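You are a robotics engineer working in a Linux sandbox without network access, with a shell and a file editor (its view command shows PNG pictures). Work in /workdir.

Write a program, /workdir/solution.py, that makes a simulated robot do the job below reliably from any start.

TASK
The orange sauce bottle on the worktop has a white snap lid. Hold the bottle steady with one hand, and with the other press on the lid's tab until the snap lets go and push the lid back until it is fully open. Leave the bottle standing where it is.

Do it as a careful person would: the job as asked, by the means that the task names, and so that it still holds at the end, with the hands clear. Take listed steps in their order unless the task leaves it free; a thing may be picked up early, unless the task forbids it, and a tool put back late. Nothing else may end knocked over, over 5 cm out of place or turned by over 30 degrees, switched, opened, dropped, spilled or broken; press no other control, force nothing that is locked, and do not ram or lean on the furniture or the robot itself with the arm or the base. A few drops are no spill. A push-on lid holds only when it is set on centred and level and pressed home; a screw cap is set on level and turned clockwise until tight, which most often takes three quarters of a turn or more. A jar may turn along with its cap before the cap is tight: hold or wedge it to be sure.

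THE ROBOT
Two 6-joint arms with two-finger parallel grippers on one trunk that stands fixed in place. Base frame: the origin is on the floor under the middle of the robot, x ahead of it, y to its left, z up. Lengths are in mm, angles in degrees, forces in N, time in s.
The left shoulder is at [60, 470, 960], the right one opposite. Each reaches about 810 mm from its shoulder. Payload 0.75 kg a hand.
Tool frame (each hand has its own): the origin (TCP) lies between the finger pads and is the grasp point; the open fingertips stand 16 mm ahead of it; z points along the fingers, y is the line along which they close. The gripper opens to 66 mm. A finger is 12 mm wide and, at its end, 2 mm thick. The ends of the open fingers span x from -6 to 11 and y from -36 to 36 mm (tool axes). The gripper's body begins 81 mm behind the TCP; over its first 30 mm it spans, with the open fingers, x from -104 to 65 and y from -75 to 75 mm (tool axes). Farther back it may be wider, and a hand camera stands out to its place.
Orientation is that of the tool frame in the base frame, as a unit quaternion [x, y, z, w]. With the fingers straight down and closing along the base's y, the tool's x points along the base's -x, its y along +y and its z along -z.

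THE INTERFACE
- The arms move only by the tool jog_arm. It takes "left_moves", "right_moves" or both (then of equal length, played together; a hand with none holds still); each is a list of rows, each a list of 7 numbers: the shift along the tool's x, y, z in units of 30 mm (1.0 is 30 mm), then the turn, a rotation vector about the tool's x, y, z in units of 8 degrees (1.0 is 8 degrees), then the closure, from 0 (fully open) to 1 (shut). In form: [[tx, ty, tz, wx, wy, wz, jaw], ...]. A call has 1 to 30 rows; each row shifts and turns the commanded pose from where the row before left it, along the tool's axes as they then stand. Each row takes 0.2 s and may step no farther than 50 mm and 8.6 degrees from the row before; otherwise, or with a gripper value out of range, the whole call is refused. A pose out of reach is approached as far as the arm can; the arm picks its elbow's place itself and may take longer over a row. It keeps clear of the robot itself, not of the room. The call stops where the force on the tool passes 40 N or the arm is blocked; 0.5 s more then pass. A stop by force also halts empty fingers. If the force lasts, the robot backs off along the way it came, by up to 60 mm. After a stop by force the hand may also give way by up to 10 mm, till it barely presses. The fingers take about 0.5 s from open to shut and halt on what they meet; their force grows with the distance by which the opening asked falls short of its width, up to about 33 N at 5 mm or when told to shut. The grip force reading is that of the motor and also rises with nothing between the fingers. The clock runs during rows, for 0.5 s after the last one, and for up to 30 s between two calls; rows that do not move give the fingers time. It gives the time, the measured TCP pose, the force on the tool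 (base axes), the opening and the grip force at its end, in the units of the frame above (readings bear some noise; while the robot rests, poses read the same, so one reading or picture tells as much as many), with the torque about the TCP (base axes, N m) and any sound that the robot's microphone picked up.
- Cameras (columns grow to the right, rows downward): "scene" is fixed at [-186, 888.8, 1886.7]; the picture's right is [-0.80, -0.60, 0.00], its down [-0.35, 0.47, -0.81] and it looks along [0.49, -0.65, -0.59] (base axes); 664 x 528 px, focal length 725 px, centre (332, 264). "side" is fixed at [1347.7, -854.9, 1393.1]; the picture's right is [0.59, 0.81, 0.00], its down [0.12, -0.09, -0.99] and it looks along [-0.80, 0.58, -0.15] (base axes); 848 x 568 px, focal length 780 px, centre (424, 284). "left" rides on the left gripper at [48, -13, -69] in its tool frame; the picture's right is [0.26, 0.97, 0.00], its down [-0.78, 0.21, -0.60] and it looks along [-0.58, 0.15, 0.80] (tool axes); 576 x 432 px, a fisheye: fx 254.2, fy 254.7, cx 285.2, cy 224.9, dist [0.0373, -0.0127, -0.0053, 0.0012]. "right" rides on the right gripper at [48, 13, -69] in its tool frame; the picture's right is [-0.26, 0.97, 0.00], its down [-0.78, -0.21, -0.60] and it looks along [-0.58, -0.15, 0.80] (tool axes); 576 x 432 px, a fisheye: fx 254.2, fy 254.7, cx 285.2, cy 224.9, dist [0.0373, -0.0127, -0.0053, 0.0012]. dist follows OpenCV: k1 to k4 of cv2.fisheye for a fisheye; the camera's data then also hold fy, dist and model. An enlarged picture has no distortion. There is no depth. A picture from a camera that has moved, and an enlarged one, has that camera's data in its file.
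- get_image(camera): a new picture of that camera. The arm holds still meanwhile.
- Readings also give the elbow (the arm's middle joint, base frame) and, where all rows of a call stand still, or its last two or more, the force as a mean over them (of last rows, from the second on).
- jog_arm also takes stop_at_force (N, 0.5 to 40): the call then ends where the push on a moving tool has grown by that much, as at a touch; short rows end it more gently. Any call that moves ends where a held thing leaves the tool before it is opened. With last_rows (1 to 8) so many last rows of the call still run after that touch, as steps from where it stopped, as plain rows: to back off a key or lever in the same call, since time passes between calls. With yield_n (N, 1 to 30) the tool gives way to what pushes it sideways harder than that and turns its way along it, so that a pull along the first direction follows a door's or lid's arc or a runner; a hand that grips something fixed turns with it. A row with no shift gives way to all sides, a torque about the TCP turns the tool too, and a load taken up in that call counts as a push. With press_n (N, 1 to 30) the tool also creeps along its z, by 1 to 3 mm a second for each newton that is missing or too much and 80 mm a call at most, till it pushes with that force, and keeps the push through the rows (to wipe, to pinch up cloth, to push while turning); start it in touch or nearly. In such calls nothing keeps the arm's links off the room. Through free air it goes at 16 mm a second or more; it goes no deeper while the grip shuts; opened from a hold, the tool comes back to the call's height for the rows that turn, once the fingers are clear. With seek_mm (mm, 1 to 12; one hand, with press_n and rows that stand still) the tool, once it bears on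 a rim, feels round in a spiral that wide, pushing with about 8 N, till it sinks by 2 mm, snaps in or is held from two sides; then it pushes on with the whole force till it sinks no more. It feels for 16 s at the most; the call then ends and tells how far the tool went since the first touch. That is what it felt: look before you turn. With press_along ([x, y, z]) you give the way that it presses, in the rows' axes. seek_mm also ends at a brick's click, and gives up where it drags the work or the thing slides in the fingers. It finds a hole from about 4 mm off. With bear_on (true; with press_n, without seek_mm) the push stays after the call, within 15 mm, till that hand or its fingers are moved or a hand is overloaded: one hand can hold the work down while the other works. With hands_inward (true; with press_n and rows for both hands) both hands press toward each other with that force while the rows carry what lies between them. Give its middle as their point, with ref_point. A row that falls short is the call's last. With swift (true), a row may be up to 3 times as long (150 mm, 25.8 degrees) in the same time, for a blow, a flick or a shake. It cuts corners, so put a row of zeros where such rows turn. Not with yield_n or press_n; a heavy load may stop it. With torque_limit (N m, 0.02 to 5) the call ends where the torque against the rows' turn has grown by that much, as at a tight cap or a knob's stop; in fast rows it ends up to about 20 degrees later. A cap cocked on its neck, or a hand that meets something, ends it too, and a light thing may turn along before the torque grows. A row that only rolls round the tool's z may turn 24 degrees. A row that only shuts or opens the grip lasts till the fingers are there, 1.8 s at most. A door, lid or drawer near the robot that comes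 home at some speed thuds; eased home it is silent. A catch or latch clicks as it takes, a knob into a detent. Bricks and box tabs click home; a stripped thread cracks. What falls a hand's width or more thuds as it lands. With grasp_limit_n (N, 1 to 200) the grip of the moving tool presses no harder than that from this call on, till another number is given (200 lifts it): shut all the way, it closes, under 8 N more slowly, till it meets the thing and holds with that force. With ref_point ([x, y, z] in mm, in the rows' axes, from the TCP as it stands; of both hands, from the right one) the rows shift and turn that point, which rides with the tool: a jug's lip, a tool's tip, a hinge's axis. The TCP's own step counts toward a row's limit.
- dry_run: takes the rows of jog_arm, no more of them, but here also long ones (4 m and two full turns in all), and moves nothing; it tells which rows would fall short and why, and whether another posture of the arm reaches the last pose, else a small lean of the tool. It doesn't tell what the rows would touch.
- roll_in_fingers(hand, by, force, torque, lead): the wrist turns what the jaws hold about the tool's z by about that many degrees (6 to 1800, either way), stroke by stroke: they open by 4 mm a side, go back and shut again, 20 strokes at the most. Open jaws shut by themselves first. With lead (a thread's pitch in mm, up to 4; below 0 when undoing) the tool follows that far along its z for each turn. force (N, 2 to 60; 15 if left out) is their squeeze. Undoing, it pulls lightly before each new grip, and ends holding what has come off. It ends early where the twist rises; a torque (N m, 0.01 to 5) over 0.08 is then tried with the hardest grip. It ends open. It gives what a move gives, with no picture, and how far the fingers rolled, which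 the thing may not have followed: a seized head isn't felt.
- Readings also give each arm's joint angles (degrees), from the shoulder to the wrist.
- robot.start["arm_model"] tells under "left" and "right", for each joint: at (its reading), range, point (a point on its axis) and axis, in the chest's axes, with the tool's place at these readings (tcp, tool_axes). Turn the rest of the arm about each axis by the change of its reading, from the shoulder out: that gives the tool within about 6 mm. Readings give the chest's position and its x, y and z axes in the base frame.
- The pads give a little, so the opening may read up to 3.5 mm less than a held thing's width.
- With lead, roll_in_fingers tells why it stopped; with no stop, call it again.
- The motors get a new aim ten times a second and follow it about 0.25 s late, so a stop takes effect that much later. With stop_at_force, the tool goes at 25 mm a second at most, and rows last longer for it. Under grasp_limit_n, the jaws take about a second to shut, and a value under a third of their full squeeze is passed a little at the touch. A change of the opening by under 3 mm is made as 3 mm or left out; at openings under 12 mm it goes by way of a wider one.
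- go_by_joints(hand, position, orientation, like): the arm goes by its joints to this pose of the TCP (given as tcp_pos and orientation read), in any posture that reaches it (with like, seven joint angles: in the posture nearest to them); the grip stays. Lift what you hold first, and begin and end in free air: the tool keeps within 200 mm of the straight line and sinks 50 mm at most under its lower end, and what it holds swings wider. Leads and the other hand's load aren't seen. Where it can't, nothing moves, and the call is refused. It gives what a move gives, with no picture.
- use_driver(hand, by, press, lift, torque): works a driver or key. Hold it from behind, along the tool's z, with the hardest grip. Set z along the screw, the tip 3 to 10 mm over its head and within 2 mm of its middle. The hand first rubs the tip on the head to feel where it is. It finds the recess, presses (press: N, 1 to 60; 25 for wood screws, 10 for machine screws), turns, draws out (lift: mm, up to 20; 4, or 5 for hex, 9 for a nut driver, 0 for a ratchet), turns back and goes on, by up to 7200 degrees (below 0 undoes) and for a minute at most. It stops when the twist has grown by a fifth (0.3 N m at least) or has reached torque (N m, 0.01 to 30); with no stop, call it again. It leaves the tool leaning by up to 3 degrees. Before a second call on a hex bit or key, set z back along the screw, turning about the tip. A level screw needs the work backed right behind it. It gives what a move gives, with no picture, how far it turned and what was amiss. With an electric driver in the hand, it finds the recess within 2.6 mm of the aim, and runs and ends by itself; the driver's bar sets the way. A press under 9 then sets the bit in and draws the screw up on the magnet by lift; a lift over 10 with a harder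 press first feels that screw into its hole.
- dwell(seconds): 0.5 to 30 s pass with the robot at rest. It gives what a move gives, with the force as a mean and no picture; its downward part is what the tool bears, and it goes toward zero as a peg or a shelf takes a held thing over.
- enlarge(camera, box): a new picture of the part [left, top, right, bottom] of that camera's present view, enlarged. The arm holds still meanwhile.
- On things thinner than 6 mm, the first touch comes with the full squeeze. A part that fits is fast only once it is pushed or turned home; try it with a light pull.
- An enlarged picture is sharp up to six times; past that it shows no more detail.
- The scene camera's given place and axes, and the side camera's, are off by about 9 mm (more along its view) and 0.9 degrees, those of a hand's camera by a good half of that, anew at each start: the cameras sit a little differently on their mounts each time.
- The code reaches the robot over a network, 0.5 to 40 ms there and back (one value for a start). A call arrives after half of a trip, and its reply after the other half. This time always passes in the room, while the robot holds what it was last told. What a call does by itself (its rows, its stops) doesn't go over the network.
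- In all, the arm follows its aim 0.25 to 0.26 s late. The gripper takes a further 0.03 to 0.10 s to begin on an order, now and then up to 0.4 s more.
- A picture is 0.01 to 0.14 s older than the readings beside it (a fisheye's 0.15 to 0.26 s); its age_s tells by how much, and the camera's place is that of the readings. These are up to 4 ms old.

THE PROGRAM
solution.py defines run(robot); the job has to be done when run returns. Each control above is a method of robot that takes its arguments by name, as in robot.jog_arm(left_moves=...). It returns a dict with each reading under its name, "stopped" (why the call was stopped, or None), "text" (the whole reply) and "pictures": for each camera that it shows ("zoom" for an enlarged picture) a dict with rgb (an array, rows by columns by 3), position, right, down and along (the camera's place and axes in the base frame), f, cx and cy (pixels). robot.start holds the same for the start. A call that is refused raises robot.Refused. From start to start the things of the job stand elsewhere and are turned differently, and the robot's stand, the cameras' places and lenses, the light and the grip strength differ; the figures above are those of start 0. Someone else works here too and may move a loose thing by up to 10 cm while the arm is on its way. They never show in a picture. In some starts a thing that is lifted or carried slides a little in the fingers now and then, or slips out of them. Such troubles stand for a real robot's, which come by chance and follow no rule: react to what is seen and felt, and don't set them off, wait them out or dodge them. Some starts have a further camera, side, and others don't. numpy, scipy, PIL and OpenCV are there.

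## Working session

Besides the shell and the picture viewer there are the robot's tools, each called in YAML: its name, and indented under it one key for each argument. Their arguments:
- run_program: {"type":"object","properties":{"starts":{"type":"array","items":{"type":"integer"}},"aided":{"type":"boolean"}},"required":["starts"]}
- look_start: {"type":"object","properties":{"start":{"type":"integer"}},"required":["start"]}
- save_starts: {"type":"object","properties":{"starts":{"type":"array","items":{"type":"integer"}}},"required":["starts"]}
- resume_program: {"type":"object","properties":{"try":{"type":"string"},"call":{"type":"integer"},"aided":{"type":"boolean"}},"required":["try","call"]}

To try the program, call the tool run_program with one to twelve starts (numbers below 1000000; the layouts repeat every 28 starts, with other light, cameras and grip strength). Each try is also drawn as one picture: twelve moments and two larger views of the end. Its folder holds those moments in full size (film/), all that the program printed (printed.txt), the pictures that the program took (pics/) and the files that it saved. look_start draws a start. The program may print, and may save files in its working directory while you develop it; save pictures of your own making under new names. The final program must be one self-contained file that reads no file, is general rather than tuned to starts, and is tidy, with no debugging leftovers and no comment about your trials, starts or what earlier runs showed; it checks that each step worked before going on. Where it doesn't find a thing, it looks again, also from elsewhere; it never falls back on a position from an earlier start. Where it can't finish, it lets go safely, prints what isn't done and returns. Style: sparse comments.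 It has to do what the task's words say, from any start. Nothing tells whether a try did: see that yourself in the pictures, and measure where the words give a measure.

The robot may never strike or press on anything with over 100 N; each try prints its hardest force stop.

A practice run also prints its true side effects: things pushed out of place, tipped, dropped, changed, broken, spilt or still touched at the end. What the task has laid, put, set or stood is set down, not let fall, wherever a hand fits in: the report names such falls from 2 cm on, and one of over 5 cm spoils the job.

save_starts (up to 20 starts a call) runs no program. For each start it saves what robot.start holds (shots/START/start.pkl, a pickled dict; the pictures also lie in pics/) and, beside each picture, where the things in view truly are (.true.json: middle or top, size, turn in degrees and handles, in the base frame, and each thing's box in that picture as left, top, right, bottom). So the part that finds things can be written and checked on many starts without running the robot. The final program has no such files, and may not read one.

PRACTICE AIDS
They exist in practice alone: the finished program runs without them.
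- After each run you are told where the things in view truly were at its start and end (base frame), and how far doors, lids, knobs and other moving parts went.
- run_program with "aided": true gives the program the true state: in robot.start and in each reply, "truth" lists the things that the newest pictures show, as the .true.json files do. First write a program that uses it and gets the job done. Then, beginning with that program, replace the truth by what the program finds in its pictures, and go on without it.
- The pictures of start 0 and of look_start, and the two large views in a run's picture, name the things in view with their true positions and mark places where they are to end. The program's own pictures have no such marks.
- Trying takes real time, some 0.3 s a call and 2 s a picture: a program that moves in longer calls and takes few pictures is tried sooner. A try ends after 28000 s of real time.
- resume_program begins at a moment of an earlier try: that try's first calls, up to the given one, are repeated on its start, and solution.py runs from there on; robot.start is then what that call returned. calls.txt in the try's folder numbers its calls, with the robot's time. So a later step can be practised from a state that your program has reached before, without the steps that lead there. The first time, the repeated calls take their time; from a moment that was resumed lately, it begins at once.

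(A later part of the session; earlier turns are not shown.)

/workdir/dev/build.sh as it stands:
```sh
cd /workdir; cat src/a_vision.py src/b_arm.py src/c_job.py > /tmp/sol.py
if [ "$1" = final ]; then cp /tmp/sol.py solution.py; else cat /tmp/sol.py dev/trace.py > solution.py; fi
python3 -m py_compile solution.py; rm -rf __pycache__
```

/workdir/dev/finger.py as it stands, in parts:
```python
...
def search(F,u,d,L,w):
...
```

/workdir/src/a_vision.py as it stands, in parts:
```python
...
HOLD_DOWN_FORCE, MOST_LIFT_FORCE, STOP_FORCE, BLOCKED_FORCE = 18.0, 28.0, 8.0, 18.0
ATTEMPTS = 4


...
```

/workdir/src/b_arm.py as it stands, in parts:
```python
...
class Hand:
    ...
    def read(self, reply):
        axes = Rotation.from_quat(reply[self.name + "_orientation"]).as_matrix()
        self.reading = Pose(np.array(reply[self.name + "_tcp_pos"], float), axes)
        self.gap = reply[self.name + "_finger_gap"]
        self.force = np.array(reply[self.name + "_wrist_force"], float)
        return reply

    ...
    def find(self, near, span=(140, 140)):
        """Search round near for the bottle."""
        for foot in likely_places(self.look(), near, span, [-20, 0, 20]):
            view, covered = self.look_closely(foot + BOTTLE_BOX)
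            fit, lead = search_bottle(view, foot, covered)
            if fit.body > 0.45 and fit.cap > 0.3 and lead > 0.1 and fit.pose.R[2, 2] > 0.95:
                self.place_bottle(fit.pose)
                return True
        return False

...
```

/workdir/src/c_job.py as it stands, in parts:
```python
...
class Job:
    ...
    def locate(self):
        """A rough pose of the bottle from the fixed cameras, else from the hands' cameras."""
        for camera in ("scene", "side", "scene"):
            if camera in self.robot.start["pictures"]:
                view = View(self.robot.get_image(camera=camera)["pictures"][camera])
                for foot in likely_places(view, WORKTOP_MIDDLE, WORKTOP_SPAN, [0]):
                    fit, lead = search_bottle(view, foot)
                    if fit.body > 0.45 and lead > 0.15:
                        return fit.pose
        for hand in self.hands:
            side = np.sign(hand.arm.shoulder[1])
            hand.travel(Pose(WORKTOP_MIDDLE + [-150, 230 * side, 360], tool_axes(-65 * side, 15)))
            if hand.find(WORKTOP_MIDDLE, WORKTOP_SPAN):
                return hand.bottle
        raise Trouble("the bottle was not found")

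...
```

```bash
cd /workdir && python3 - <<'E'
import re,glob,numpy as np
rows=[]
for f in sorted(glob.glob('runs/02[0-3]*/trace.txt')+glob.glob('runs/01[6-9]*/trace.txt')):
    for x in open(f):
        m=re.search(r'\[ *(\d+) .*search q (\S+) (\S+) lead (\S+) \[(.*?)\] yaw (\S+)(.*)',x)
        if m:
            t=re.search(r' y(\S+) ',m[7])
            rows.append((float(m[4]),f[5:-10],int(m[1]),float(m[2]),float(m[3]),float(m[6]),t[1] if t else None))
rows.sort()
print(len(rows))
for r in rows[:22]: print(r)
E
ls runs/023_start8/pics | head -30; sed -n 18,28p runs/023_start8/calls.txt | cut -c1-200
```

```text
248
(0.03, '023_start14', 8, 0.61, 0.83, 79.0, '-11')
(0.03, '023_start14', 9, 0.68, 0.81, -103.0, '-11')
(0.05, '019_start14', 7, 0.62, 0.82, -95.0, '-11')
(0.05, '019_start8', 19, 0.53, 0.72, 32.0, '124')
(0.09, '019_start8', 18, 0.65, 0.71, -141.0, '124')
(0.1, '023_start8', 23, 0.55, 0.71, -140.0, '124')
(0.13, '023_start8', 24, 0.55, 0.72, -140.0, '124')
(0.22, '018_start37', 9, 0.45, 0.83, 167.0, '-102')
(0.25, '019_start14', 8, 0.7, 0.81, -95.0, '-11')
(0.28, '021_start41', 11, 0.5, 0.77, -171.0, None)
(0.29, '019_start10', 90, 0.45, 0.33, -37.0, '53')
(0.29, '021_start58', 1, 0.55, 0.89, 12.0, None)
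(0.29, '022_start61', 11, 0.54, 0.91, 175.0, None)
(0.31, '020_start44', 1, 0.68, 0.82, -54.0, None)
(0.31, '020_start45', 200, 0.38, 0.56, 2.0, None)
(0.31, '023_start10', 84, 0.46, 0.33, -37.0, '53')
(0.33, '017_start2', 9, 0.6, 0.76, 5.0, '100')
(0.33, '017_start2', 12, 0.64, 0.9, 9.0, '100')
(0.34, '020_start45', 199, 0.4, 0.59, 2.0, None)
(0.34, '023_start5', 11, 0.62, 0.91, 171.0, '-95')
(0.35, '019_start5', 67, 0.6, 0.56, 171.0, '-95')
(0.36, '020_start45', 309, 0.34, 0.6, -6.0, None)
000_left.json
000_left.png
000_right.json
000_right.png
000_scene.json
000_scene.png
000_side.json
000_side.png
001_scene.json
001_scene.png
006_left.json
006_left.png
007_zoom.json
007_zoom.png
012_right.json
012_right.png
013_zoom.json
013_zoom.png
016_zoom.json
016_zoom.png
017_zoom.json
017_zoom.png
027_left.json
027_left.png
028_zoom.json
028_zoom.png
029_zoom.json
029_zoom.png
043_right.json
043_right.png
18 39.3 s jog_arm
19 45.8 s jog_arm
20 48.0 s jog_arm
21 49.9 s jog_arm
22 49.9 s get_image
23 50.1 s enlarge
24 50.7 s enlarge
25 53.5 s jog_arm
26 60.0 s jog_arm
27 62.4 s jog_arm
28 64.3 s jog_arm
```

```bash
cd /workdir && python3 - <<'E'
from PIL import Image
import glob
fs=['runs/023_start8/pics/027_left.png','runs/023_start8/pics/028_zoom.png']+sorted(glob.glob('runs/023_start14/pics/*_zoom.png'))[:2]
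print(fs)
ims=[Image.open(f).convert('RGB') for f in fs]
ims=[i.resize((int(i.width*500/i.height),500)) for i in ims]
W=Image.new('RGB',(sum(i.width for i in ims),500)); x=0
for i in ims: W.paste(i,(x,0)); x+=i.width
W.save('/tmp/m1.png')
E
grep -E "search|==|joints" runs/023_start14/trace.txt | head -14 | cut -c1-170
```

```text
['runs/023_start8/pics/027_left.png', 'runs/023_start8/pics/028_zoom.png', 'runs/023_start14/pics/009_zoom.png', 'runs/023_start14/pics/010_zoom.png']
[  5   8.9]   joints l [ 17.4 -24.5   0.   87.1  53.4  62.7 132.4] off [ 0.4 -0.2  0.  -0.2 -0.5  0.1 -0.6] F [ 1.9  0.6 -7.1]
[  8  10.8] search q 0.61 0.83 lead 0.03 [ 566.9   43.6 1118.2] yaw 79 B[567, 46, 1012] y-11 t0 L-0.0
[  9  10.8] search q 0.68 0.81 lead 0.03 [ 566.5   43.8 1118.5] yaw -103 B[567, 46, 1012] y-11 t0 L-0.0
[ 11  20.6]   joints r [ 17.4 -24.5   0.   87.1  53.4  62.7 132.4] off [ 0.2 -0.1  0.  -0.4 -0.7  0.3 -0.3] F [ 2.1 -1.3 -5.4]
[ 14  22.5] search q 0.95 0.99 lead 0.84 [ 574.5   38.2 1109.6] yaw -102 B[567, 46, 1012] y-11 t0 L-0.0
[ 14  22.5] == locate  B[567, 46, 1012] y-11 t0 L-0.0
[ 17  33.9]   joints r [ -0.1 -19.3   0.   90.7   0.1 109.   -0.1] off [-0.7  0.5  0.   0.3  0.5  0.2 -0.4] F [-2.2 -0.3  0.8]
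[ 20  44.0]   joints l [  0.2 -19.4   0.   90.9  -0.1 108.9   0.2] off [-0.5 -0.2  0.  -0.1  0.5 -0.2  0.4] F [ 0.3 -1.3  4.8]
[ 22  53.0]   joints r [34.5  7.1  0.  80.1 84.5 25.6 95.8] off [-0.2  0.3  0.   0.3  0.1  0.6 -0.8] F [-11.9  -9.5  -3.4]
[ 25  54.9] search q 0.79 1.00 lead 0.66 [ 569.7   38.7 1101.7] yaw -102 B[567, 46, 1012] y-11 t0 L-0.0
[ 27  64.9]   joints l [27.9 -1.5  0.  90.7 88.7 28.1 91.5] off [-0.2  0.2  0.   0.2 -0.3  0.3 -0.1] F [-8.8  7.  -3.2]
[ 30  66.9] search q 0.93 0.70 lead 0.81 [ 576.6   58.9 1109.9] yaw -100 B[567, 46, 1012] y-11 t0 L-0.0
[ 30  66.9] == take_position right psi -18 hold 44 mounts [ -0.8  -2.4 -11. ]0.99 [ 4.2 -3.5 -1.1]1.00 B[567, 46, 1012] y-11 t0 L-0.0
[ 43  81.6] == take_hold gap 47.2 [ -2.   -2.1 163.4] B[567, 48, 1012] y-12 t1 L-0.0
```

View /tmp/m1.png

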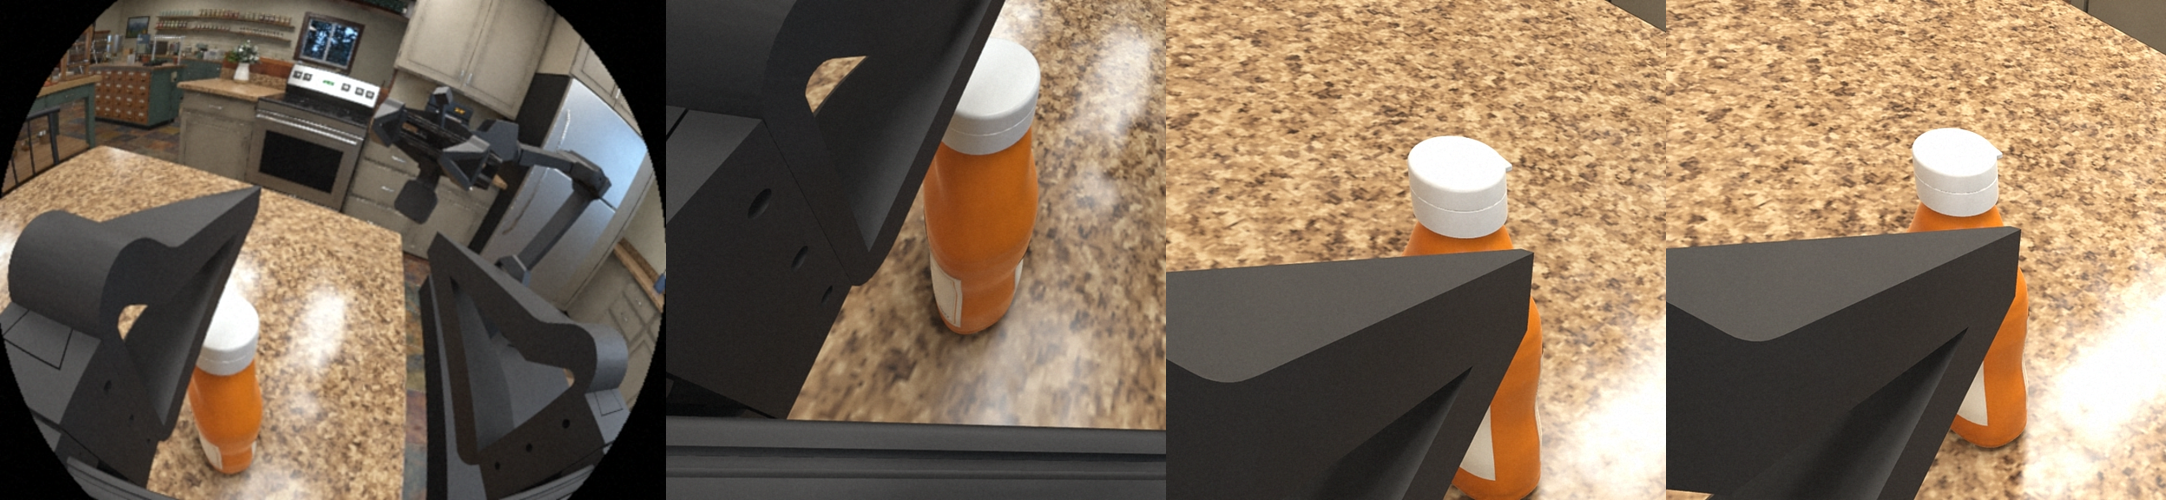

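```bash
cd /workdir && python3 - <<'E'
import re
p='src/a_vision.py'; s=open(p).read()
s=s.replace("ATTEMPTS = 4\n","CLEAR_LEAD, ATTEMPTS = 0.15, 4\n"); open(p,'w').write(s)
p='src/b_arm.py'; s=open(p).read()
assert "lead > 0.1 and" in s
s=s.replace("lead > 0.1 and","lead > CLEAR_LEAD and"); open(p,'w').write(s)
p='src/c_job.py'; s=open(p).read()
assert "lead > 0.15:" in s
s=s.replace("lead > 0.15:","lead > CLEAR_LEAD:"); open(p,'w').write(s)
E
sh dev/build.sh final && grep -n CLEAR_LEAD solution.py && md5sum solution.py
```

```text
39:CLEAR_LEAD, ATTEMPTS = 0.15, 4
723:            if fit.body > 0.45 and fit.cap > 0.3 and lead > CLEAR_LEAD and fit.pose.R[2, 2] > 0.95:
827:                    if fit.body > 0.45 and lead > CLEAR_LEAD:
8e97cff7e7ff8cb6c51f2c47ccfc0bd7  solution.py
```

run_program:
  starts: [1400,1401,1402,1403,1404,1405,1406,1407,1408,1409,1410,1411]

```text
start 1400: the program ran to its end; ended at 116 s after 89 calls; force stops 0; side effects: none; picture: runs/024_start1400/film.png
truly, at the start (base frame, mm): burger sauce bottle middle [538.0, 18.0, 1012.0], turned -105.0 degrees; burger sauce bottle flip lid middle [538.0, 18.0, 1114.0], turned to -0.0 degrees (shut 0.0, open 150.0)
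truly, at the end (base frame, mm): burger sauce bottle middle [536.0, 16.0, 1012.0], turned -105.0 degrees; burger sauce bottle flip lid middle [575.0, 6.0, 1118.0], turned to 150.0 degrees (shut 0.0, open 150.0)
truly, parts that move: burger sauce bottle flip lid turns from 0 (shut) to 150 (open) degrees: -0 at the start, -0 to 150 on the way, 150 at the end; casserole drawer slides from 0 (shut) to 456 (open) mm: 0 at the start, 0 to 0 on the way, 0 at the end
The bottle stands and its lid is fully open (seen at 146 degrees).

start 1401: the program ran to its end; ended at 113 s after 84 calls; force stops 0; side effects: none; picture: runs/024_start1401/film.png
truly, at the start (base frame, mm): burger sauce bottle middle [529.0, -64.0, 1012.0], turned -163.0 degrees; burger sauce bottle flip lid middle [529.0, -64.0, 1114.0], turned to -0.0 degrees (shut 0.0, open 150.0)
truly, at the end (base frame, mm): burger sauce bottle middle [529.0, -63.0, 1012.0], turned -161.0 degrees; burger sauce bottle flip lid middle [542.0, -100.0, 1118.0], turned to 150.0 degrees (shut 0.0, open 150.0)
truly, parts that move: burger sauce bottle flip lid turns from 0 (shut) to 150 (open) degrees: -0 at the start, -0 to 150 on the way, 150 at the end; casserole drawer slides from 0 (shut) to 456 (open) mm: 0 at the start, 0 to 0 on the way, 0 at the end
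The bottle stands and its lid is fully open (seen at 146 degrees).

start 1402: the program ran to its end; ended at 169 s after 125 calls; force stops 1, the hardest at 40 N; side effects: none; picture: runs/024_start1402/film.png
truly, at the start (base frame, mm): burger sauce bottle middle [494.0, -146.0, 1012.0], turned 100.0 degrees; burger sauce bottle flip lid middle [494.0, -146.0, 1114.0], turned to -0.0 degrees (shut 0.0, open 150.0)
truly, at the end (base frame, mm): burger sauce bottle middle [492.0, -148.0, 1012.0], turned 107.0 degrees; burger sauce bottle flip lid middle [454.0, -159.0, 1118.0], turned to 150.0 degrees (shut 0.0, open 150.0)
truly, parts that move: burger sauce bottle flip lid turns from 0 (shut) to 150 (open) degrees: -0 at the start, -0 to 150 on the way, 150 at the end
Attempt given up: the right hand was stopped: stopped in row 3 (right hand): the force on the tool passed its limit at 40 N (the readings are from after the stop); the commanded pose is now the measured one.
The bottle stands and its lid is fully open (seen at 150 degrees).

start 1403: the program ran to its end; ended at 119 s after 88 calls; force stops 0; side effects: none; picture: runs/024_start1403/film.png
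truly, at the start (base frame, mm): burger sauce bottle middle [402.0, 21.0, 1012.0], turned -48.0 degrees; burger sauce bottle flip lid middle [402.0, 21.0, 1114.0], turned to -0.0 degrees (shut 0.0, open 150.0)
truly, at the end (base frame, mm): burger sauce bottle middle [405.0, 19.0, 1012.0], turned -49.0 degrees; burger sauce bottle flip lid middle [434.0, 45.0, 1118.0], turned to 150.0 degrees (shut 0.0, open 150.0)
truly, parts that move: burger sauce bottle flip lid turns from 0 (shut) to 150 (open) degrees: -0 at the start, -0 to 150 on the way, 150 at the end; casserole drawer slides from 0 (shut) to 456 (open) mm: 0 at the start, 0 to 0 on the way, 0 at the end
The bottle stands and its lid is fully open (seen at 150 degrees).

start 1404: the program ran to its end; ended at 141 s after 112 calls; force stops 0; side effects: none; picture: runs/024_start1404/film.png
truly, at the start (base frame, mm): burger sauce bottle middle [531.0, -18.0, 1012.0], turned 175.0 degrees; burger sauce bottle flip lid middle [531.0, -18.0, 1114.0], turned to -0.0 degrees (shut 0.0, open 150.0)
truly, at the end (base frame, mm): burger sauce bottle middle [530.0, -20.0, 1012.0], turned 176.0 degrees; burger sauce bottle flip lid middle [528.0, -60.0, 1118.0], turned to 150.0 degrees (shut 0.0, open 150.0)
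truly, parts that move: burger sauce bottle flip lid turns from 0 (shut) to 150 (open) degrees: -0 at the start, -0 to 150 on the way, 150 at the end; casserole drawer slides from 0 (shut) to 456 (open) mm: 0 at the start, 0 to 0 on the way, 0 at the end
The bottle stands and its lid is fully open (seen at 148 degrees).

start 1405: the program ran to its end; ended at 119 s after 91 calls; force stops 0; side effects: none; picture: runs/024_start1405/film.png
truly, at the start (base frame, mm): burger sauce bottle middle [523.0, -21.0, 1012.0], turned -95.0 degrees; burger sauce bottle flip lid middle [523.0, -21.0, 1114.0], turned to -0.0 degrees (shut 0.0, open 150.0)
truly, at the end (base frame, mm): burger sauce bottle middle [523.0, -22.0, 1012.0], turned -95.0 degrees; burger sauce bottle flip lid middle [562.0, -25.0, 1118.0], turned to 150.0 degrees (shut 0.0, open 150.0)
truly, parts that move: burger sauce bottle flip lid turns from 0 (shut) to 150 (open) degrees: -0 at the start, -0 to 150 on the way, 150 at the end; casserole drawer slides from 0 (shut) to 456 (open) mm: 0 at the start, 0 to 0 on the way, 0 at the end
The bottle stands and its lid is fully open (seen at 146 degrees).

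start 1406: the program ran to its end; ended at 111 s after 80 calls; force stops 0; side effects: none; picture: runs/024_start1406/film.png
truly, at the start (base frame, mm): burger sauce bottle middle [478.0, -100.0, 1012.0], turned 18.0 degrees; burger sauce bottle flip lid middle [478.0, -100.0, 1114.0], turned to -0.0 degrees (shut 0.0, open 150.0)
truly, at the end (base frame, mm): burger sauce bottle middle [478.0, -100.0, 1012.0], turned 18.0 degrees; burger sauce bottle flip lid middle [466.0, -62.0, 1118.0], turned to 150.0 degrees (shut 0.0, open 150.0)
truly, parts that move: burger sauce bottle flip lid turns from 0 (shut) to 150 (open) degrees: -0 at the start, -0 to 150 on the way, 150 at the end; casserole drawer slides from 0 (shut) to 456 (open) mm: 0 at the start, 0 to 0 on the way, 0 at the end
The bottle stands and its lid is fully open (seen at 150 degrees).

start 1407: the program ran to its end; ended at 111 s after 79 calls; force stops 0; side effects: none; picture: runs/024_start1407/film.png
truly, at the start (base frame, mm): burger sauce bottle middle [428.0, -19.0, 1012.0], turned 9.0 degrees; burger sauce bottle flip lid middle [428.0, -19.0, 1114.0], turned to -0.0 degrees (shut 0.0, open 150.0)
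truly, at the end (base frame, mm): burger sauce bottle middle [429.0, -20.0, 1012.0], turned 9.0 degrees; burger sauce bottle flip lid middle [424.0, 19.0, 1118.0], turned to 150.0 degrees (shut 0.0, open 150.0)
truly, parts that move: burger sauce bottle flip lid turns from 0 (shut) to 150 (open) degrees: -0 at the start, -0 to 150 on the way, 150 at the end
The bottle stands and its lid is fully open (seen at 148 degrees).

start 1408: the program ran to its end; ended at 112 s after 87 calls; force stops 0; side effects: none; picture: runs/024_start1408/film.png
truly, at the start (base frame, mm): burger sauce bottle middle [496.0, -48.0, 1012.0], turned 124.0 degrees; burger sauce bottle flip lid middle [496.0, -48.0, 1114.0], turned to -0.0 degrees (shut 0.0, open 150.0)
truly, at the end (base frame, mm): burger sauce bottle middle [496.0, -47.0, 1012.0], turned 124.0 degrees; burger sauce bottle flip lid middle [463.0, -69.0, 1118.0], turned to 150.0 degrees (shut 0.0, open 150.0)
truly, parts that move: burger sauce bottle flip lid turns from 0 (shut) to 150 (open) degrees: -0 at the start, -0 to 150 on the way, 150 at the end
The bottle stands and its lid is fully open (seen at 148 degrees).

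start 1409: the program ran to its end; ended at 118 s after 88 calls; force stops 0; side effects: none; picture: runs/024_start1409/film.png
truly, at the start (base frame, mm): burger sauce bottle middle [388.0, -132.0, 1012.0], turned -102.0 degrees; burger sauce bottle flip lid middle [388.0, -132.0, 1114.0], turned to -0.0 degrees (shut 0.0, open 150.0)
truly, at the end (base frame, mm): burger sauce bottle middle [389.0, -131.0, 1012.0], turned -103.0 degrees; burger sauce bottle flip lid middle [428.0, -139.0, 1118.0], turned to 150.0 degrees (shut 0.0, open 150.0)
truly, parts that move: burger sauce bottle flip lid turns from 0 (shut) to 150 (open) degrees: -0 at the start, -0 to 150 on the way, 150 at the end; casserole drawer slides from 0 (shut) to 456 (open) mm: 0 at the start, 0 to 0 on the way, 0 at the end
The bottle stands and its lid is fully open (seen at 146 degrees).

start 1410: the program ran to its end; ended at 108 s after 84 calls; force stops 0; side effects: none; picture: runs/024_start1410/film.png
truly, at the start (base frame, mm): burger sauce bottle middle [487.0, -56.0, 1012.0], turned 53.0 degrees; burger sauce bottle flip lid middle [487.0, -56.0, 1114.0], turned to -0.0 degrees (shut 0.0, open 150.0)
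truly, at the end (base frame, mm): burger sauce bottle middle [487.0, -57.0, 1012.0], turned 53.0 degrees; burger sauce bottle flip lid middle [456.0, -33.0, 1118.0], turned to 150.0 degrees (shut 0.0, open 150.0)
truly, parts that move: burger sauce bottle flip lid turns from 0 (shut) to 150 (open) degrees: -0 at the start, -0 to 150 on the way, 150 at the end
The bottle stands and its lid is fully open (seen at 148 degrees).

start 1411: the program ran to its end; ended at 121 s after 90 calls; force stops 0; side effects: none; picture: runs/024_start1411/film.png
truly, at the start (base frame, mm): burger sauce bottle middle [519.0, -113.0, 1012.0], turned 171.0 degrees; burger sauce bottle flip lid middle [519.0, -113.0, 1114.0], turned to -0.0 degrees (shut 0.0, open 150.0)
truly, at the end (base frame, mm): burger sauce bottle middle [518.0, -113.0, 1012.0], turned 172.0 degrees; burger sauce bottle flip lid middle [513.0, -153.0, 1118.0], turned to 150.0 degrees (shut 0.0, open 150.0)
truly, parts that move: burger sauce bottle flip lid turns from 0 (shut) to 150 (open) degrees: -0 at the start, -0 to 150 on the way, 150 at the end; casserole drawer slides from 0 (shut) to 456 (open) mm: 0 at the start, 0 to 0 on the way, 0 at the end
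The bottle stands and its lid is fully open (seen at 148 degrees).
```

View /workdir/runs/024_start1402/film.png

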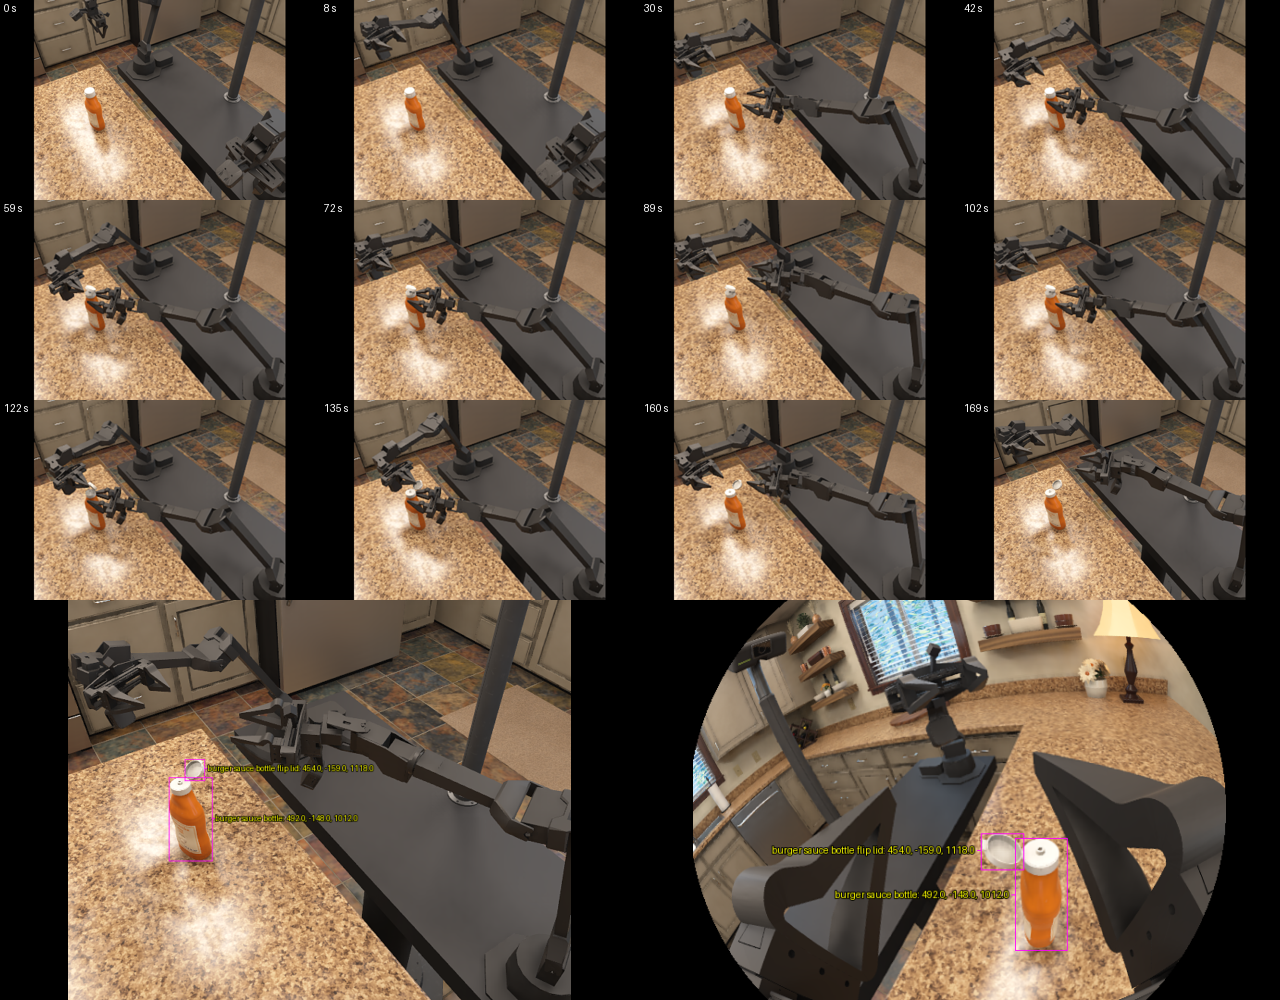

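```bash
cd /workdir && ls runs/024_start1402 runs/024_start1402/film; cat runs/024_start1402/calls.txt | cut -c1-150 | tr '\n' ';'; echo; ls runs/024_start1402/pics | grep png | tr '\n' ' '; echo; cat runs/024_start1404/calls.txt | cut -c1-150 | tr '\n' ';'; ls runs/024_start1404/pics | grep png | tr '\n' ' '
```

```text
runs/024_start1402:
calls.txt
film
film.png
pics
printed.txt
solution.py

runs/024_start1402/film:
00_0s.png
01_8s.png
02_30s.png
03_42s.png
04_59s.png
05_72s.png
06_89s.png
07_102s.png
08_122s.png
09_135s.png
10_160s.png
11_169s.png
1 0.6 s get_image;2 7.9 s jog_arm;3 9.8 s jog_arm;4 9.8 s get_image;5 10.1 s enlarge;6 17.6 s jog_arm;7 22.1 s jog_arm;8 24.1 s jog_arm;9 24.1 s get_image;10 24.4 s enlarge;11 27.5 s jog_arm;12 27.5 s enlarge;13 29.5 s jog_arm;14 29.6 s enlarge;15 31.2 s jog_arm;16 32.5 s jog_arm;17 32.6 s enlarge;18 34.2 s jog_arm;19 35.7 s jog_arm;20 35.8 s enlarge;21 37.4 s jog_arm;22 39.5 s jog_arm;23 39.5 s enlarge;24 39.6 s enlarge;25 42.0 s jog_arm;26 42.1 s enlarge;27 42.2 s enlarge;28 44.3 s jog_arm;29 46.7 s jog_arm;30 46.7 s enlarge;31 48.3 s jog_arm;32 49.7 s jog_arm;33 49.7 s enlarge;34 51.1 s jog_arm;35 52.4 s jog_arm;36 52.5 s enlarge;37 53.9 s jog_arm;38 53.9 s enlarge;39 55.3 s jog_arm;40 56.7 s jog_arm;41 58.0 s jog_arm;42 59.4 s jog_arm;43 60.7 s jog_arm;44 62.0 s jog_arm;45 63.6 s jog_arm;46 64.9 s jog_arm;47 66.0 s jog_arm;48 67.5 s jog_arm;49 69.6 s jog_arm;50 71.8 s jog_arm;51 74.4 s jog_arm;52 75.8 s jog_arm;53 77.4 s jog_arm;54 78.7 s jog_arm;55 80.2 s jog_arm;56 81.8 s jog_arm;57 83.3 s jog_arm;58 85.1 s jog_arm;59 86.6 s jog_arm;60 89.2 s jog_arm;61 90.7 s jog_arm;62 92.2 s jog_arm;63 93.7 s jog_arm;64 93.7 s get_image;65 94.0 s enlarge;66 95.7 s jog_arm;67 95.8 s get_image;68 96.0 s enlarge;69 98.6 s jog_arm;70 98.7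 s enlarge;71 100.6 s jog_arm;72 100.7 s enlarge;73 102.4 s jog_arm;74 103.8 s jog_arm;75 103.8 s enlarge;76 105.4 s jog_arm;77 107.0 s jog_arm;78 107.1 s enlarge;79 108.6 s jog_arm;80 110.8 s jog_arm;81 110.8 s enlarge;82 110.9 s enlarge;83 112.9 s jog_arm;84 112.9 s enlarge;85 113.0 s enlarge;86 115.2 s jog_arm;87 117.3 s jog_arm;88 118.9 s jog_arm;89 120.2 s jog_arm;90 121.6 s jog_arm;91 122.9 s jog_arm;92 124.3 s jog_arm;93 125.6 s jog_arm;94 127.0 s jog_arm;95 128.3 s jog_arm;96 129.7 s jog_arm;97 131.0 s jog_arm;98 132.3 s jog_arm;99 133.7 s jog_arm;100 135.2 s jog_arm;101 137.6 s jog_arm;102 140.2 s jog_arm;103 140.2 s enlarge;104 140.3 s enlarge;105 141.6 s jog_arm;106 142.5 s jog_arm;107 143.4 s jog_arm;108 144.4 s jog_arm;109 145.3 s jog_arm;110 146.2 s jog_arm;111 147.2 s jog_arm;112 149.6 s jog_arm;113 151.1 s jog_arm;114 152.5 s jog_arm;115 154.0 s jog_arm;116 155.6 s jog_arm;117 157.1 s jog_arm;118 159.8 s jog_arm;119 161.2 s jog_arm;120 162.5 s jog_arm;121 162.6 s enlarge;122 162.7 s enlarge;123 165.2 s jog_arm;124 167.2 s jog_arm;125 169.1 s jog_arm;
000_left.png 000_right.png 000_scene.png 000_side.png 001_scene.png 005_right.png 006_zoom.png 012_left.png 013_zoom.png 015_zoom.png 018_zoom.png 021_zoom.png 025_zoom.png 028_zoom.png 029_zoom.png 032_zoom.png 033_zoom.png 036_zoom.png 040_zoom.png 043_zoom.png 046_zoom.png 078_right.png 079_zoom.png 082_left.png 083_zoom.png 085_zoom.png 087_zoom.png 091_zoom.png 094_zoom.png 098_zoom.png 099_zoom.png 101_zoom.png 102_zoom.png 124_zoom.png 125_zoom.png 145_zoom.png 146_zoom.png 
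1 0.5 s get_image;2 8.0 s jog_arm;3 10.3 s jog_arm;4 12.3 s jog_arm;5 12.3 s get_image;6 12.5 s enlarge;7 19.7 s jog_arm;8 22.4 s jog_arm;9 24.5 s jog_arm;10 24.5 s get_image;11 24.7 s enlarge;12 26.8 s jog_arm;13 26.8 s enlarge;14 28.8 s jog_arm;15 28.8 s enlarge;16 30.4 s jog_arm;17 30.4 s enlarge;18 32.0 s jog_arm;19 33.5 s jog_arm;20 33.5 s enlarge;21 34.9 s jog_arm;22 36.2 s jog_arm;23 36.2 s enlarge;24 37.8 s jog_arm;25 39.9 s jog_arm;26 40.0 s enlarge;27 40.0 s enlarge;28 41.6 s jog_arm;29 42.9 s jog_arm;30 44.3 s jog_arm;31 44.3 s enlarge;32 44.4 s enlarge;33 46.5 s jog_arm;34 48.2 s jog_arm;35 48.2 s enlarge;36 49.6 s jog_arm;37 50.9 s jog_arm;38 52.4 s jog_arm;39 52.4 s enlarge;40 53.8 s jog_arm;41 53.8 s enlarge;42 55.1 s jog_arm;43 55.1 s enlarge;44 56.5 s jog_arm;45 57.9 s jog_arm;46 59.2 s jog_arm;47 60.5 s jog_arm;48 61.8 s jog_arm;49 63.3 s jog_arm;50 65.0 s jog_arm;51 66.8 s jog_arm;52 66.8 s enlarge;53 66.8 s enlarge;54 68.9 s jog_arm;55 70.7 s jog_arm;56 70.7 s enlarge;57 72.2 s jog_arm;58 72.2 s enlarge;59 73.6 s jog_arm;60 75.0 s jog_arm;61 76.3 s jog_arm;62 76.3 s enlarge;63 77.6 s jog_arm;64 77.7 s enlarge;65 79.0 s jog_arm;66 80.4 s jog_arm;67 81.7 s jog_arm;68 83.0 s jog_arm;69 84.3 s jog_arm;70 85.8 s jog_arm;71 87.2 s jog_arm;72 88.5 s jog_arm;73 89.8 s jog_arm;74 91.3 s jog_arm;75 93.2 s jog_arm;76 95.0 s jog_arm;77 95.0 s enlarge;78 95.0 s enlarge;79 97.4 s jog_arm;80 99.2 s jog_arm;81 100.5 s jog_arm;82 102.0 s jog_arm;83 103.3 s jog_arm;84 104.6 s jog_arm;85 105.9 s jog_arm;86 107.2 s jog_arm;87 108.6 s jog_arm;88 109.9 s jog_arm;89 111.2 s jog_arm;90 112.5 s jog_arm;91 113.8 s jog_arm;92 115.1 s jog_arm;93 116.7 s jog_arm;94 119.2 s jog_arm;95 120.9 s jog_arm;96 120.9 s enlarge;97 121.0 s enlarge;98 122.2 s jog_arm;99 123.1 s jog_arm;100 124.0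 s jog_arm;101 124.9 s jog_arm;102 126.4 s jog_arm;103 128.0 s jog_arm;104 129.5 s jog_arm;105 131.0 s jog_arm;106 133.7 s jog_arm;107 135.0 s jog_arm;108 135.1 s enlarge;109 135.1 s enlarge;110 137.4 s jog_arm;111 139.3 s jog_arm;112 141.3 s jog_arm;000_left.png 000_right.png 000_scene.png 000_side.png 001_scene.png 006_left.png 007_zoom.png 012_right.png 013_zoom.png 016_zoom.png 018_zoom.png 021_zoom.png 024_zoom.png 028_zoom.png 031_zoom.png 032_zoom.png 037_zoom.png 038_zoom.png 042_zoom.png 046_zoom.png 049_zoom.png 051_zoom.png 062_zoom.png 063_zoom.png 067_zoom.png 069_zoom.png 074_zoom.png 076_zoom.png 092_zoom.png 093_zoom.png 115_zoom.png 116_zoom.png 129_zoom.png 130_zoom.png 
```

```bash
cd /workdir && cp -r src src_v3 && sh dev/build.sh
```

```text
(no output)
```

run_program:
  starts: [1402,1404]
  aided: true

```text
start 1402: the program ran to its end; ended at 120 s after 86 calls; force stops 0; side effects: none; picture: runs/025_start1402/film.png
truly, at the start (base frame, mm): burger sauce bottle middle [494.0, -146.0, 1012.0], turned 100.0 degrees; burger sauce bottle flip lid middle [494.0, -146.0, 1114.0], turned to -0.0 degrees (shut 0.0, open 150.0)
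truly, at the end (base frame, mm): burger sauce bottle middle [494.0, -146.0, 1012.0], turned 102.0 degrees; burger sauce bottle flip lid middle [455.0, -154.0, 1118.0], turned to 150.0 degrees (shut 0.0, open 150.0)
truly, parts that move: burger sauce bottle flip lid turns from 0 (shut) to 150 (open) degrees: -0 at the start, -0 to 150 on the way, 150 at the end; casserole drawer slides from 0 (shut) to 456 (open) mm: 0 at the start, 0 to 0 on the way, 0 at the end
right psi -82 hold -50; 0/-0.0 68/68.0 148/150.0 148/150.0 The bottle stands and its lid is fully open (seen at 148 degrees).

start 1404: the program ran to its end; ended at 118 s after 90 calls; force stops 0; side effects: none; picture: runs/025_start1404/film.png
truly, at the start (base frame, mm): burger sauce bottle middle [531.0, -18.0, 1012.0], turned 175.0 degrees; burger sauce bottle flip lid middle [531.0, -18.0, 1114.0], turned to -0.0 degrees (shut 0.0, open 150.0)
truly, at the end (base frame, mm): burger sauce bottle middle [529.0, -19.0, 1012.0], turned 175.0 degrees; burger sauce bottle flip lid middle [526.0, -58.0, 1118.0], turned to 150.0 degrees (shut 0.0, open 150.0)
truly, parts that move: burger sauce bottle flip lid turns from 0 (shut) to 150 (open) degrees: -0 at the start, -0 to 150 on the way, 150 at the end; casserole drawer slides from 0 (shut) to 456 (open) mm: 0 at the start, 0 to 0 on the way, 0 at the end
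left psi 20 hold -27; 2/-0.0 60/59.2 146/150.0 146/150.0 The bottle stands and its lid is fully open (seen at 146 degrees).
```

```bash
cd /workdir && cat runs/025_start1402/trace.txt | cut -c1-190 | sed -n 1,200p | grep -n "" | sed -n '1,12p;28,75p'; cat > dev/probe.py <<'E'
import numpy as np
def run(robot):
    s = robot.start
    print(s['text'][:1500])
    for t in s.get('truth', []): print({k: v for k, v in t.items() if k != 'box'})
    for c in ('left', 'right', 'scene', 'side'):
        try:
            r = robot.get_image(camera=c); p = r['pictures'][c]
            if c in ('scene', 'side'):
                d = np.array([494., -146, 1110]) - p['position']
                u = p['cx'] + p['f'] * d @ p['right'] / (d @ p['along']); v = p['cy'] + p['f'] * d @ p['down'] / (d @ p['along'])
                robot.enlarge(camera=c, box=[int(u - 60), int(v - 60), int(u + 60), int(v + 60)])
            for t in r.get('truth', []):
                if 'bottle' in t['name'] and c == 'left': print({k: v for k, v in t.items() if k != 'box'})
        except robot.Refused as e: print(c, e)
E
cp dev/probe.py solution.py
```

```text
1:[  1   0.0] search q 0.94 0.85 lead 0.71 [ 494.9 -153.5 1098.3] yaw 7 B[494, -146, 1012] y100 t0 L-0.0
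2:[  1   0.0] == locate  B[494, -146, 1012] y100 t0 L-0.0
3:[  2   8.0]   joints r [  3.4  24.6   0.   56.4  92.3 104.4  99.3] off [ 0.1 -0.1  0.  -0.8 -0.4  0.3  0.1] F [-21.5  -2.1  -9. ]
4:[  3   9.9]   jog r tip [ 15.9 -81.4 288.6] err [0.5 0.5 3.7] F [-25.1  -2.5  -6.1] lag [-0.2 -0.3 -0.2] B[494, -146, 1012] y100 t0 L-0.0
5:[  5   9.9] search q 0.59 0.84 lead 0.32 [ 495.  -142.9 1095.6] yaw 10 B[494, -146, 1012] y100 t0 L-0.0
6:[  7  22.2]   joints l [ 64.5  13.9   0.   72.6 -82.5  24.8 -98.3] off [ 0.1  0.1  0.  -0.4  0.2  0.2 -0.5] F [-6.7 14.2 -3.9]
7:[  8  24.2]   jog l tip [-56.6  60.5 287.6] err [-0.1 -0.8  2.7] F [-8.5 18.9 -2.3] lag [-0.2 -0.3 -0.4] B[494, -146, 1012] y100 t0 L-0.0
8:[ 10  24.2] search q 0.83 0.94 lead 0.68 [ 493.1 -146.9 1102.7] yaw 10 B[494, -146, 1012] y100 t0 L-0.0
9:[ 10  24.2] == take_position right psi -82 hold -50 mounts [-5.1  6.2  2.8]1.00 [ 4.1 -1.9 -5.7]0.97 B[494, -146, 1012] y100 t0 L-0.0
10:[ 11  27.7]   jog l tip [-48.7  54.7 226.5] err [-2.6 -1.1  3.2] F [ 1.9 -4.6  5.9] lag [-0.3 -0.3 -0. ] B[494, -146, 1012] y100 t0 L-0.0
11:[ 12  27.7]  track q 0.90 0.88 moved [-0.7  1.   0.6] turn [-0.1 -0.3  0.3]
12:[ 13  29.8]   jog l tip [-34.1  41.8 168.7] err [-0.9  1.4 -3.3] F [-8.8 16.1  2.6] lag [-0.4 -0.4 -1.3] B[494, -146, 1012] y100 t0 L-0.0
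28:[ 26  41.0] == inspect seen 0.0 B[494, -145, 1012] y100 t1 L-0.0
29:[ 27  43.4]   grip r tip [  8.4 -60.5 229.6] F [18.9  1.  -1.1] gap 0.0 B[494, -145, 1012] y100 t1 L-0.0
30:[ 28  45.7]   jog r tip [ 40.9   1.4 195.7] err [-1.1 -0.6  0.2] F [-25.7  -7.9  -2.2] lag [ 0.1 -0.3 -1. ] B[494, -145, 1012] y100 t1 L-0.0
31:[ 29  45.7]  track q 0.05 0.93 moved [-1.5  1.9 -2.5] turn [-0.1 -0.   0.1]
32:[ 30  47.2]   jog r tip [ 31.1   1.2 189.2] err [ 2.9 -0.8 -0.4] F [27.7  6.  -1.3] lag [ 0.3 -3.2 -0. ] B[494, -145, 1012] y100 t1 L-0.0
33:[ 31  48.5]   jog r tip [ 28.4   2.1 189. ] err [ 0.3  0.1 -0.6] F [-2.  -0.5 -7.1] lag [ 0.3 -3.2 -0. ] B[494, -145, 1012] y101 t1 L-0.0
34:[ 32  48.5]  track q 0.05 0.85 moved [-0.8 -0.5 -0.4] turn [-0.3  0.  -0. ]
35:[ 33  50.0]   jog r tip [ 24.1   0.3 190.7] err [ 3.  -1.6  1.1] F [26.5  7.7 -1.5] lag [ 0.1 -3.6 -0. ] B[494, -145, 1012] y101 t1 L-0.0
36:[ 34  51.3]   jog r tip [ 22.3  -0.1 190.1] err [ 1.3 -2.1  0.6] F [28.1  7.3 -0.5] lag [ 0.4 -3.6  0.3] B[494, -145, 1012] y101 t1 L-0.0
37:[ 35  52.7]   jog r tip [ 21.4  -0.3 189.9] err [ 0.3 -2.3  0.4] F [28.8  5.9  0.1] lag [ 0.4 -3.4 -0. ] B[493, -145, 1012] y100 t1 L-0.0
38:[ 36  52.7]  track q 0.00 0.89 moved [-1.  -0.5 -0.2] turn [ 0.2 -0.3  0. ]
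39:[ 37  54.2]   jog r tip [ 22.6   0.8 193.2] err [ 1.9 -0.2 -1.2] F [ 3.6 -0.5 -8.7] lag [ 0.4 -3.9 -0. ] B[493, -145, 1012] y100 t1 L-0.0
40:[ 38  54.2]  track q 0.00 0.88 moved [-0.   0.3  0.2] turn [-0.1 -0.1 -0. ]
41:[ 39  55.6]   jog r tip [ 22.5   1.3 196.9] err [ 1.9  0.1 -0. ] F [ -2.5  -1.7 -13.1] lag [ 0.4 -4.3  0.5] B[493, -145, 1012] y100 t1 L0.9
42:[ 40  57.0]   jog r tip [ 22.7   1.5 198.1] err [ 2.   0.2 -4.8] F [ 12.3   2.6 -11.5] lag [ 0.4 -4.8  0.7] B[493, -145, 1012] y100 t1 L2.5
43:[ 41  58.3]   jog r tip [ 20.6   0.8 209.4] err [-0.2 -0.6  5.1] F [11.5  3.4 -8.8] lag [ 0.4 -4.5  0.7] B[492, -146, 1012] y100 t1 L17.7
44:[ 42  59.6]   jog r tip [ 12.5   4.1 234.7] err [-2.5 -0.2 17.3] F [ 1.7  0.5 -7. ] lag [ 0.1 -3.7  0.8] B[494, -145, 1012] y101 t1 L51.3
45:[ 43  61.2]   jog r tip [ 16.9   6.7 213. ] err [ 1.7  2.3 -4.2] F [ 2.7 -0.5  4.9] lag [-0.1 -0.3  0.8] B[494, -145, 1012] y101 t1 L52.2
46:[ 44  62.5]   jog r tip [  8.4   5.7 219.8] err [-0.2  1.3 -3.3] F [26.2  7.2  2.2] lag [-0.3 -2.6 -0. ] B[494, -145, 1012] y101 t1 L54.4
47:[ 45  63.9]   jog r tip [  1.6   4.8 226.7] err [0.6 0.4 0.1] F [25.   5.8  1.7] lag [-0.4 -2.8 -0. ] B[494, -145, 1012] y101 t1 L67.8
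48:[ 45  63.9] == lift_tab  B[494, -145, 1012] y101 t1 L67.8
49:[ 46  65.4]   jog r tip [ 17.8   4.6 231.2] err [ 1.2 -0.2 -1.6] F [-24.1  -5.1  -5.3] lag [-0.3 -0.3 -1.1] B[494, -145, 1012] y101 t1 L68.0
50:[ 47  67.6]   jog r tip [  7.9 -62.1 224. ] err [-0.2 -1.2 -2.1] F [25.8  6.2  1.9] lag [-0.2 -2.3 -0. ] B[494, -145, 1012] y101 t1 L68.0
51:[ 48  69.3]   grip r tip [  7.6 -62.1 223.9] F [22.1  3.2  1.1] gap 66.0 B[494, -145, 1012] y101 t1 L68.0
52:[ 49  69.3]  track q 0.66 0.95 moved [ 2.2 -0.7  2.3] turn [0.2 0.3 0.4]
53:[ 50  69.3]  lid 68.0 68.0 peak 0.46 margin 0.38
54:[ 50  69.3] == inspect seen 68.0 B[494, -145, 1012] y101 t1 L68.0
55:[ 51  71.5]   grip r tip [  4.6 -61.5 221.6] F [20.7  3.5  0.1] gap 0.0 B[494, -145, 1012] y101 t1 L68.0
56:[ 52  73.7]   jog r tip [ 18.9   5.2 229.8] err [-2.6  0.8  4.1] F [-24.6  -7.6  -5.6] lag [ 0.1 -0.3 -0.6] B[494, -145, 1012] y101 t1 L68.0
57:[ 53  75.0]   jog r tip [ 22.6   4.6 223.9] err [ 0.9  0.2 -1.8] F [-4.7 -1.   2. ] lag [-0.2 -0.3  0.5] B[494, -145, 1012] y101 t1 L68.0
58:[ 54  76.5]   jog r tip [  4.    5.  227.8] err [0.3 0.6 2. ] F [27.   5.5  3. ] lag [ 0.1 -2.5 -0. ] B[494, -145, 1012] y101 t1 L67.9
59:[ 55  77.9]   jog r tip [ -3.6   4.6 226.5] err [ 0.2  0.2 -1.4] F [25.   6.   1.9] lag [ 0.1 -2.5 -0. ] B[494, -145, 1012] y101 t1 L72.9
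60:[ 56  79.2]   jog r tip [-10.5   4.3 231.3] err [-0.  -0.1  1. ] F [24.4  5.1  2.3] lag [ 0.2 -2.5 -0. ] B[494, -145, 1012] y101 t1 L84.9
61:[ 57  80.6]   jog r tip [-17.5   5.2 231.3] err [-0.1  0.8 -0.6] F [24.3  4.8  1.8] lag [ 0.1 -2.5 -0. ] B[494, -145, 1012] y101 t1 L103.7
62:[ 58  81.9]   jog r tip [-24.4   5.  232.8] err [0.1 0.6 1.1] F [21.9  6.3  1.9] lag [-0.2 -2.6 -0. ] B[494, -145, 1012] y101 t1 L119.0
63:[ 59  83.3]   jog r tip [-33.4   4.2 231.4] err [-1.5 -0.2  0.7] F [22.   6.5  0.5] lag [-0.2 -2.2 -0. ] B[494, -145, 1012] y101 t1 L134.9
64:[ 60  84.6]   jog r tip [-39.2   5.6 228. ] err [ 0.2  1.1 -0. ] F [21.   5.2  1.3] lag [ 0.  -2.4 -0. ] B[494, -145, 1012] y101 t1 L147.6
65:[ 61  86.0]   jog r tip [-45.5   3.2 227.1] err [ 0.5 -1.2  3.7] F [23.   5.3  2.8] lag [ 0. -2. -0.] B[493, -145, 1012] y101 t1 L150.0
66:[ 62  87.3]   jog r tip [-46.9   2.9 226.8] err [-0.4 -0.2  4.6] F [22.1  5.7  5.8] lag [ 0.2 -1.7 -0. ] B[492, -146, 1012] y101 t1 L150.0
67:[ 63  88.7]   jog r tip [-47.9   2.5 226.8] err [ 0.  -0.3  4.9] F [21.7  4.7  7.7] lag [ 0.2 -1.3 -0. ] B[492, -146, 1012] y101 t1 L150.0
68:[ 64  90.0]   jog r tip [-48.3   2.2 226.7] err [ 0.5 -0.3  4.7] F [15.1  2.8  9.1] lag [ 0.3 -0.9 -0. ] B[492, -146, 1012] y101 t1 L150.0
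69:[ 64  90.0] == fold_lid  B[492, -146, 1012] y101 t1 L150.0
70:[ 65  91.5]   jog r tip [-36.2   1.8 226.5] err [-2.8 -0.6 -5.7] F [-19.   -2.5  -3.7] lag [-0.2 -0.2 -1.3] B[493, -145, 1012] y101 t0 L150.0
71:[ 66  93.9]   jog r tip [  7.2 -60.6 222.9] err [-0.7  0.2 -3.1] F [-23.9  -2.4  -5.4] lag [-0.2 -0.3 -1.6] B[493, -145, 1012] y101 t0 L150.0
72:[ 67  96.5]   grip r tip [  7.2 -60.6 222.3] F [5.4 0.7 2.3] gap 66.0 B[493, -145, 1012] y101 t0 L150.0
73:[ 68  96.5]  track q 0.68 1.00 moved [0.3 0.2 0. ] turn [0.1 0.1 0.3]
74:[ 69  96.5]  lid 148.0 148.0 peak 0.84 margin 0.58
75:[ 69  96.5] == inspect seen 148.0 B[493, -145, 1012] y101 t0 L150.0
```

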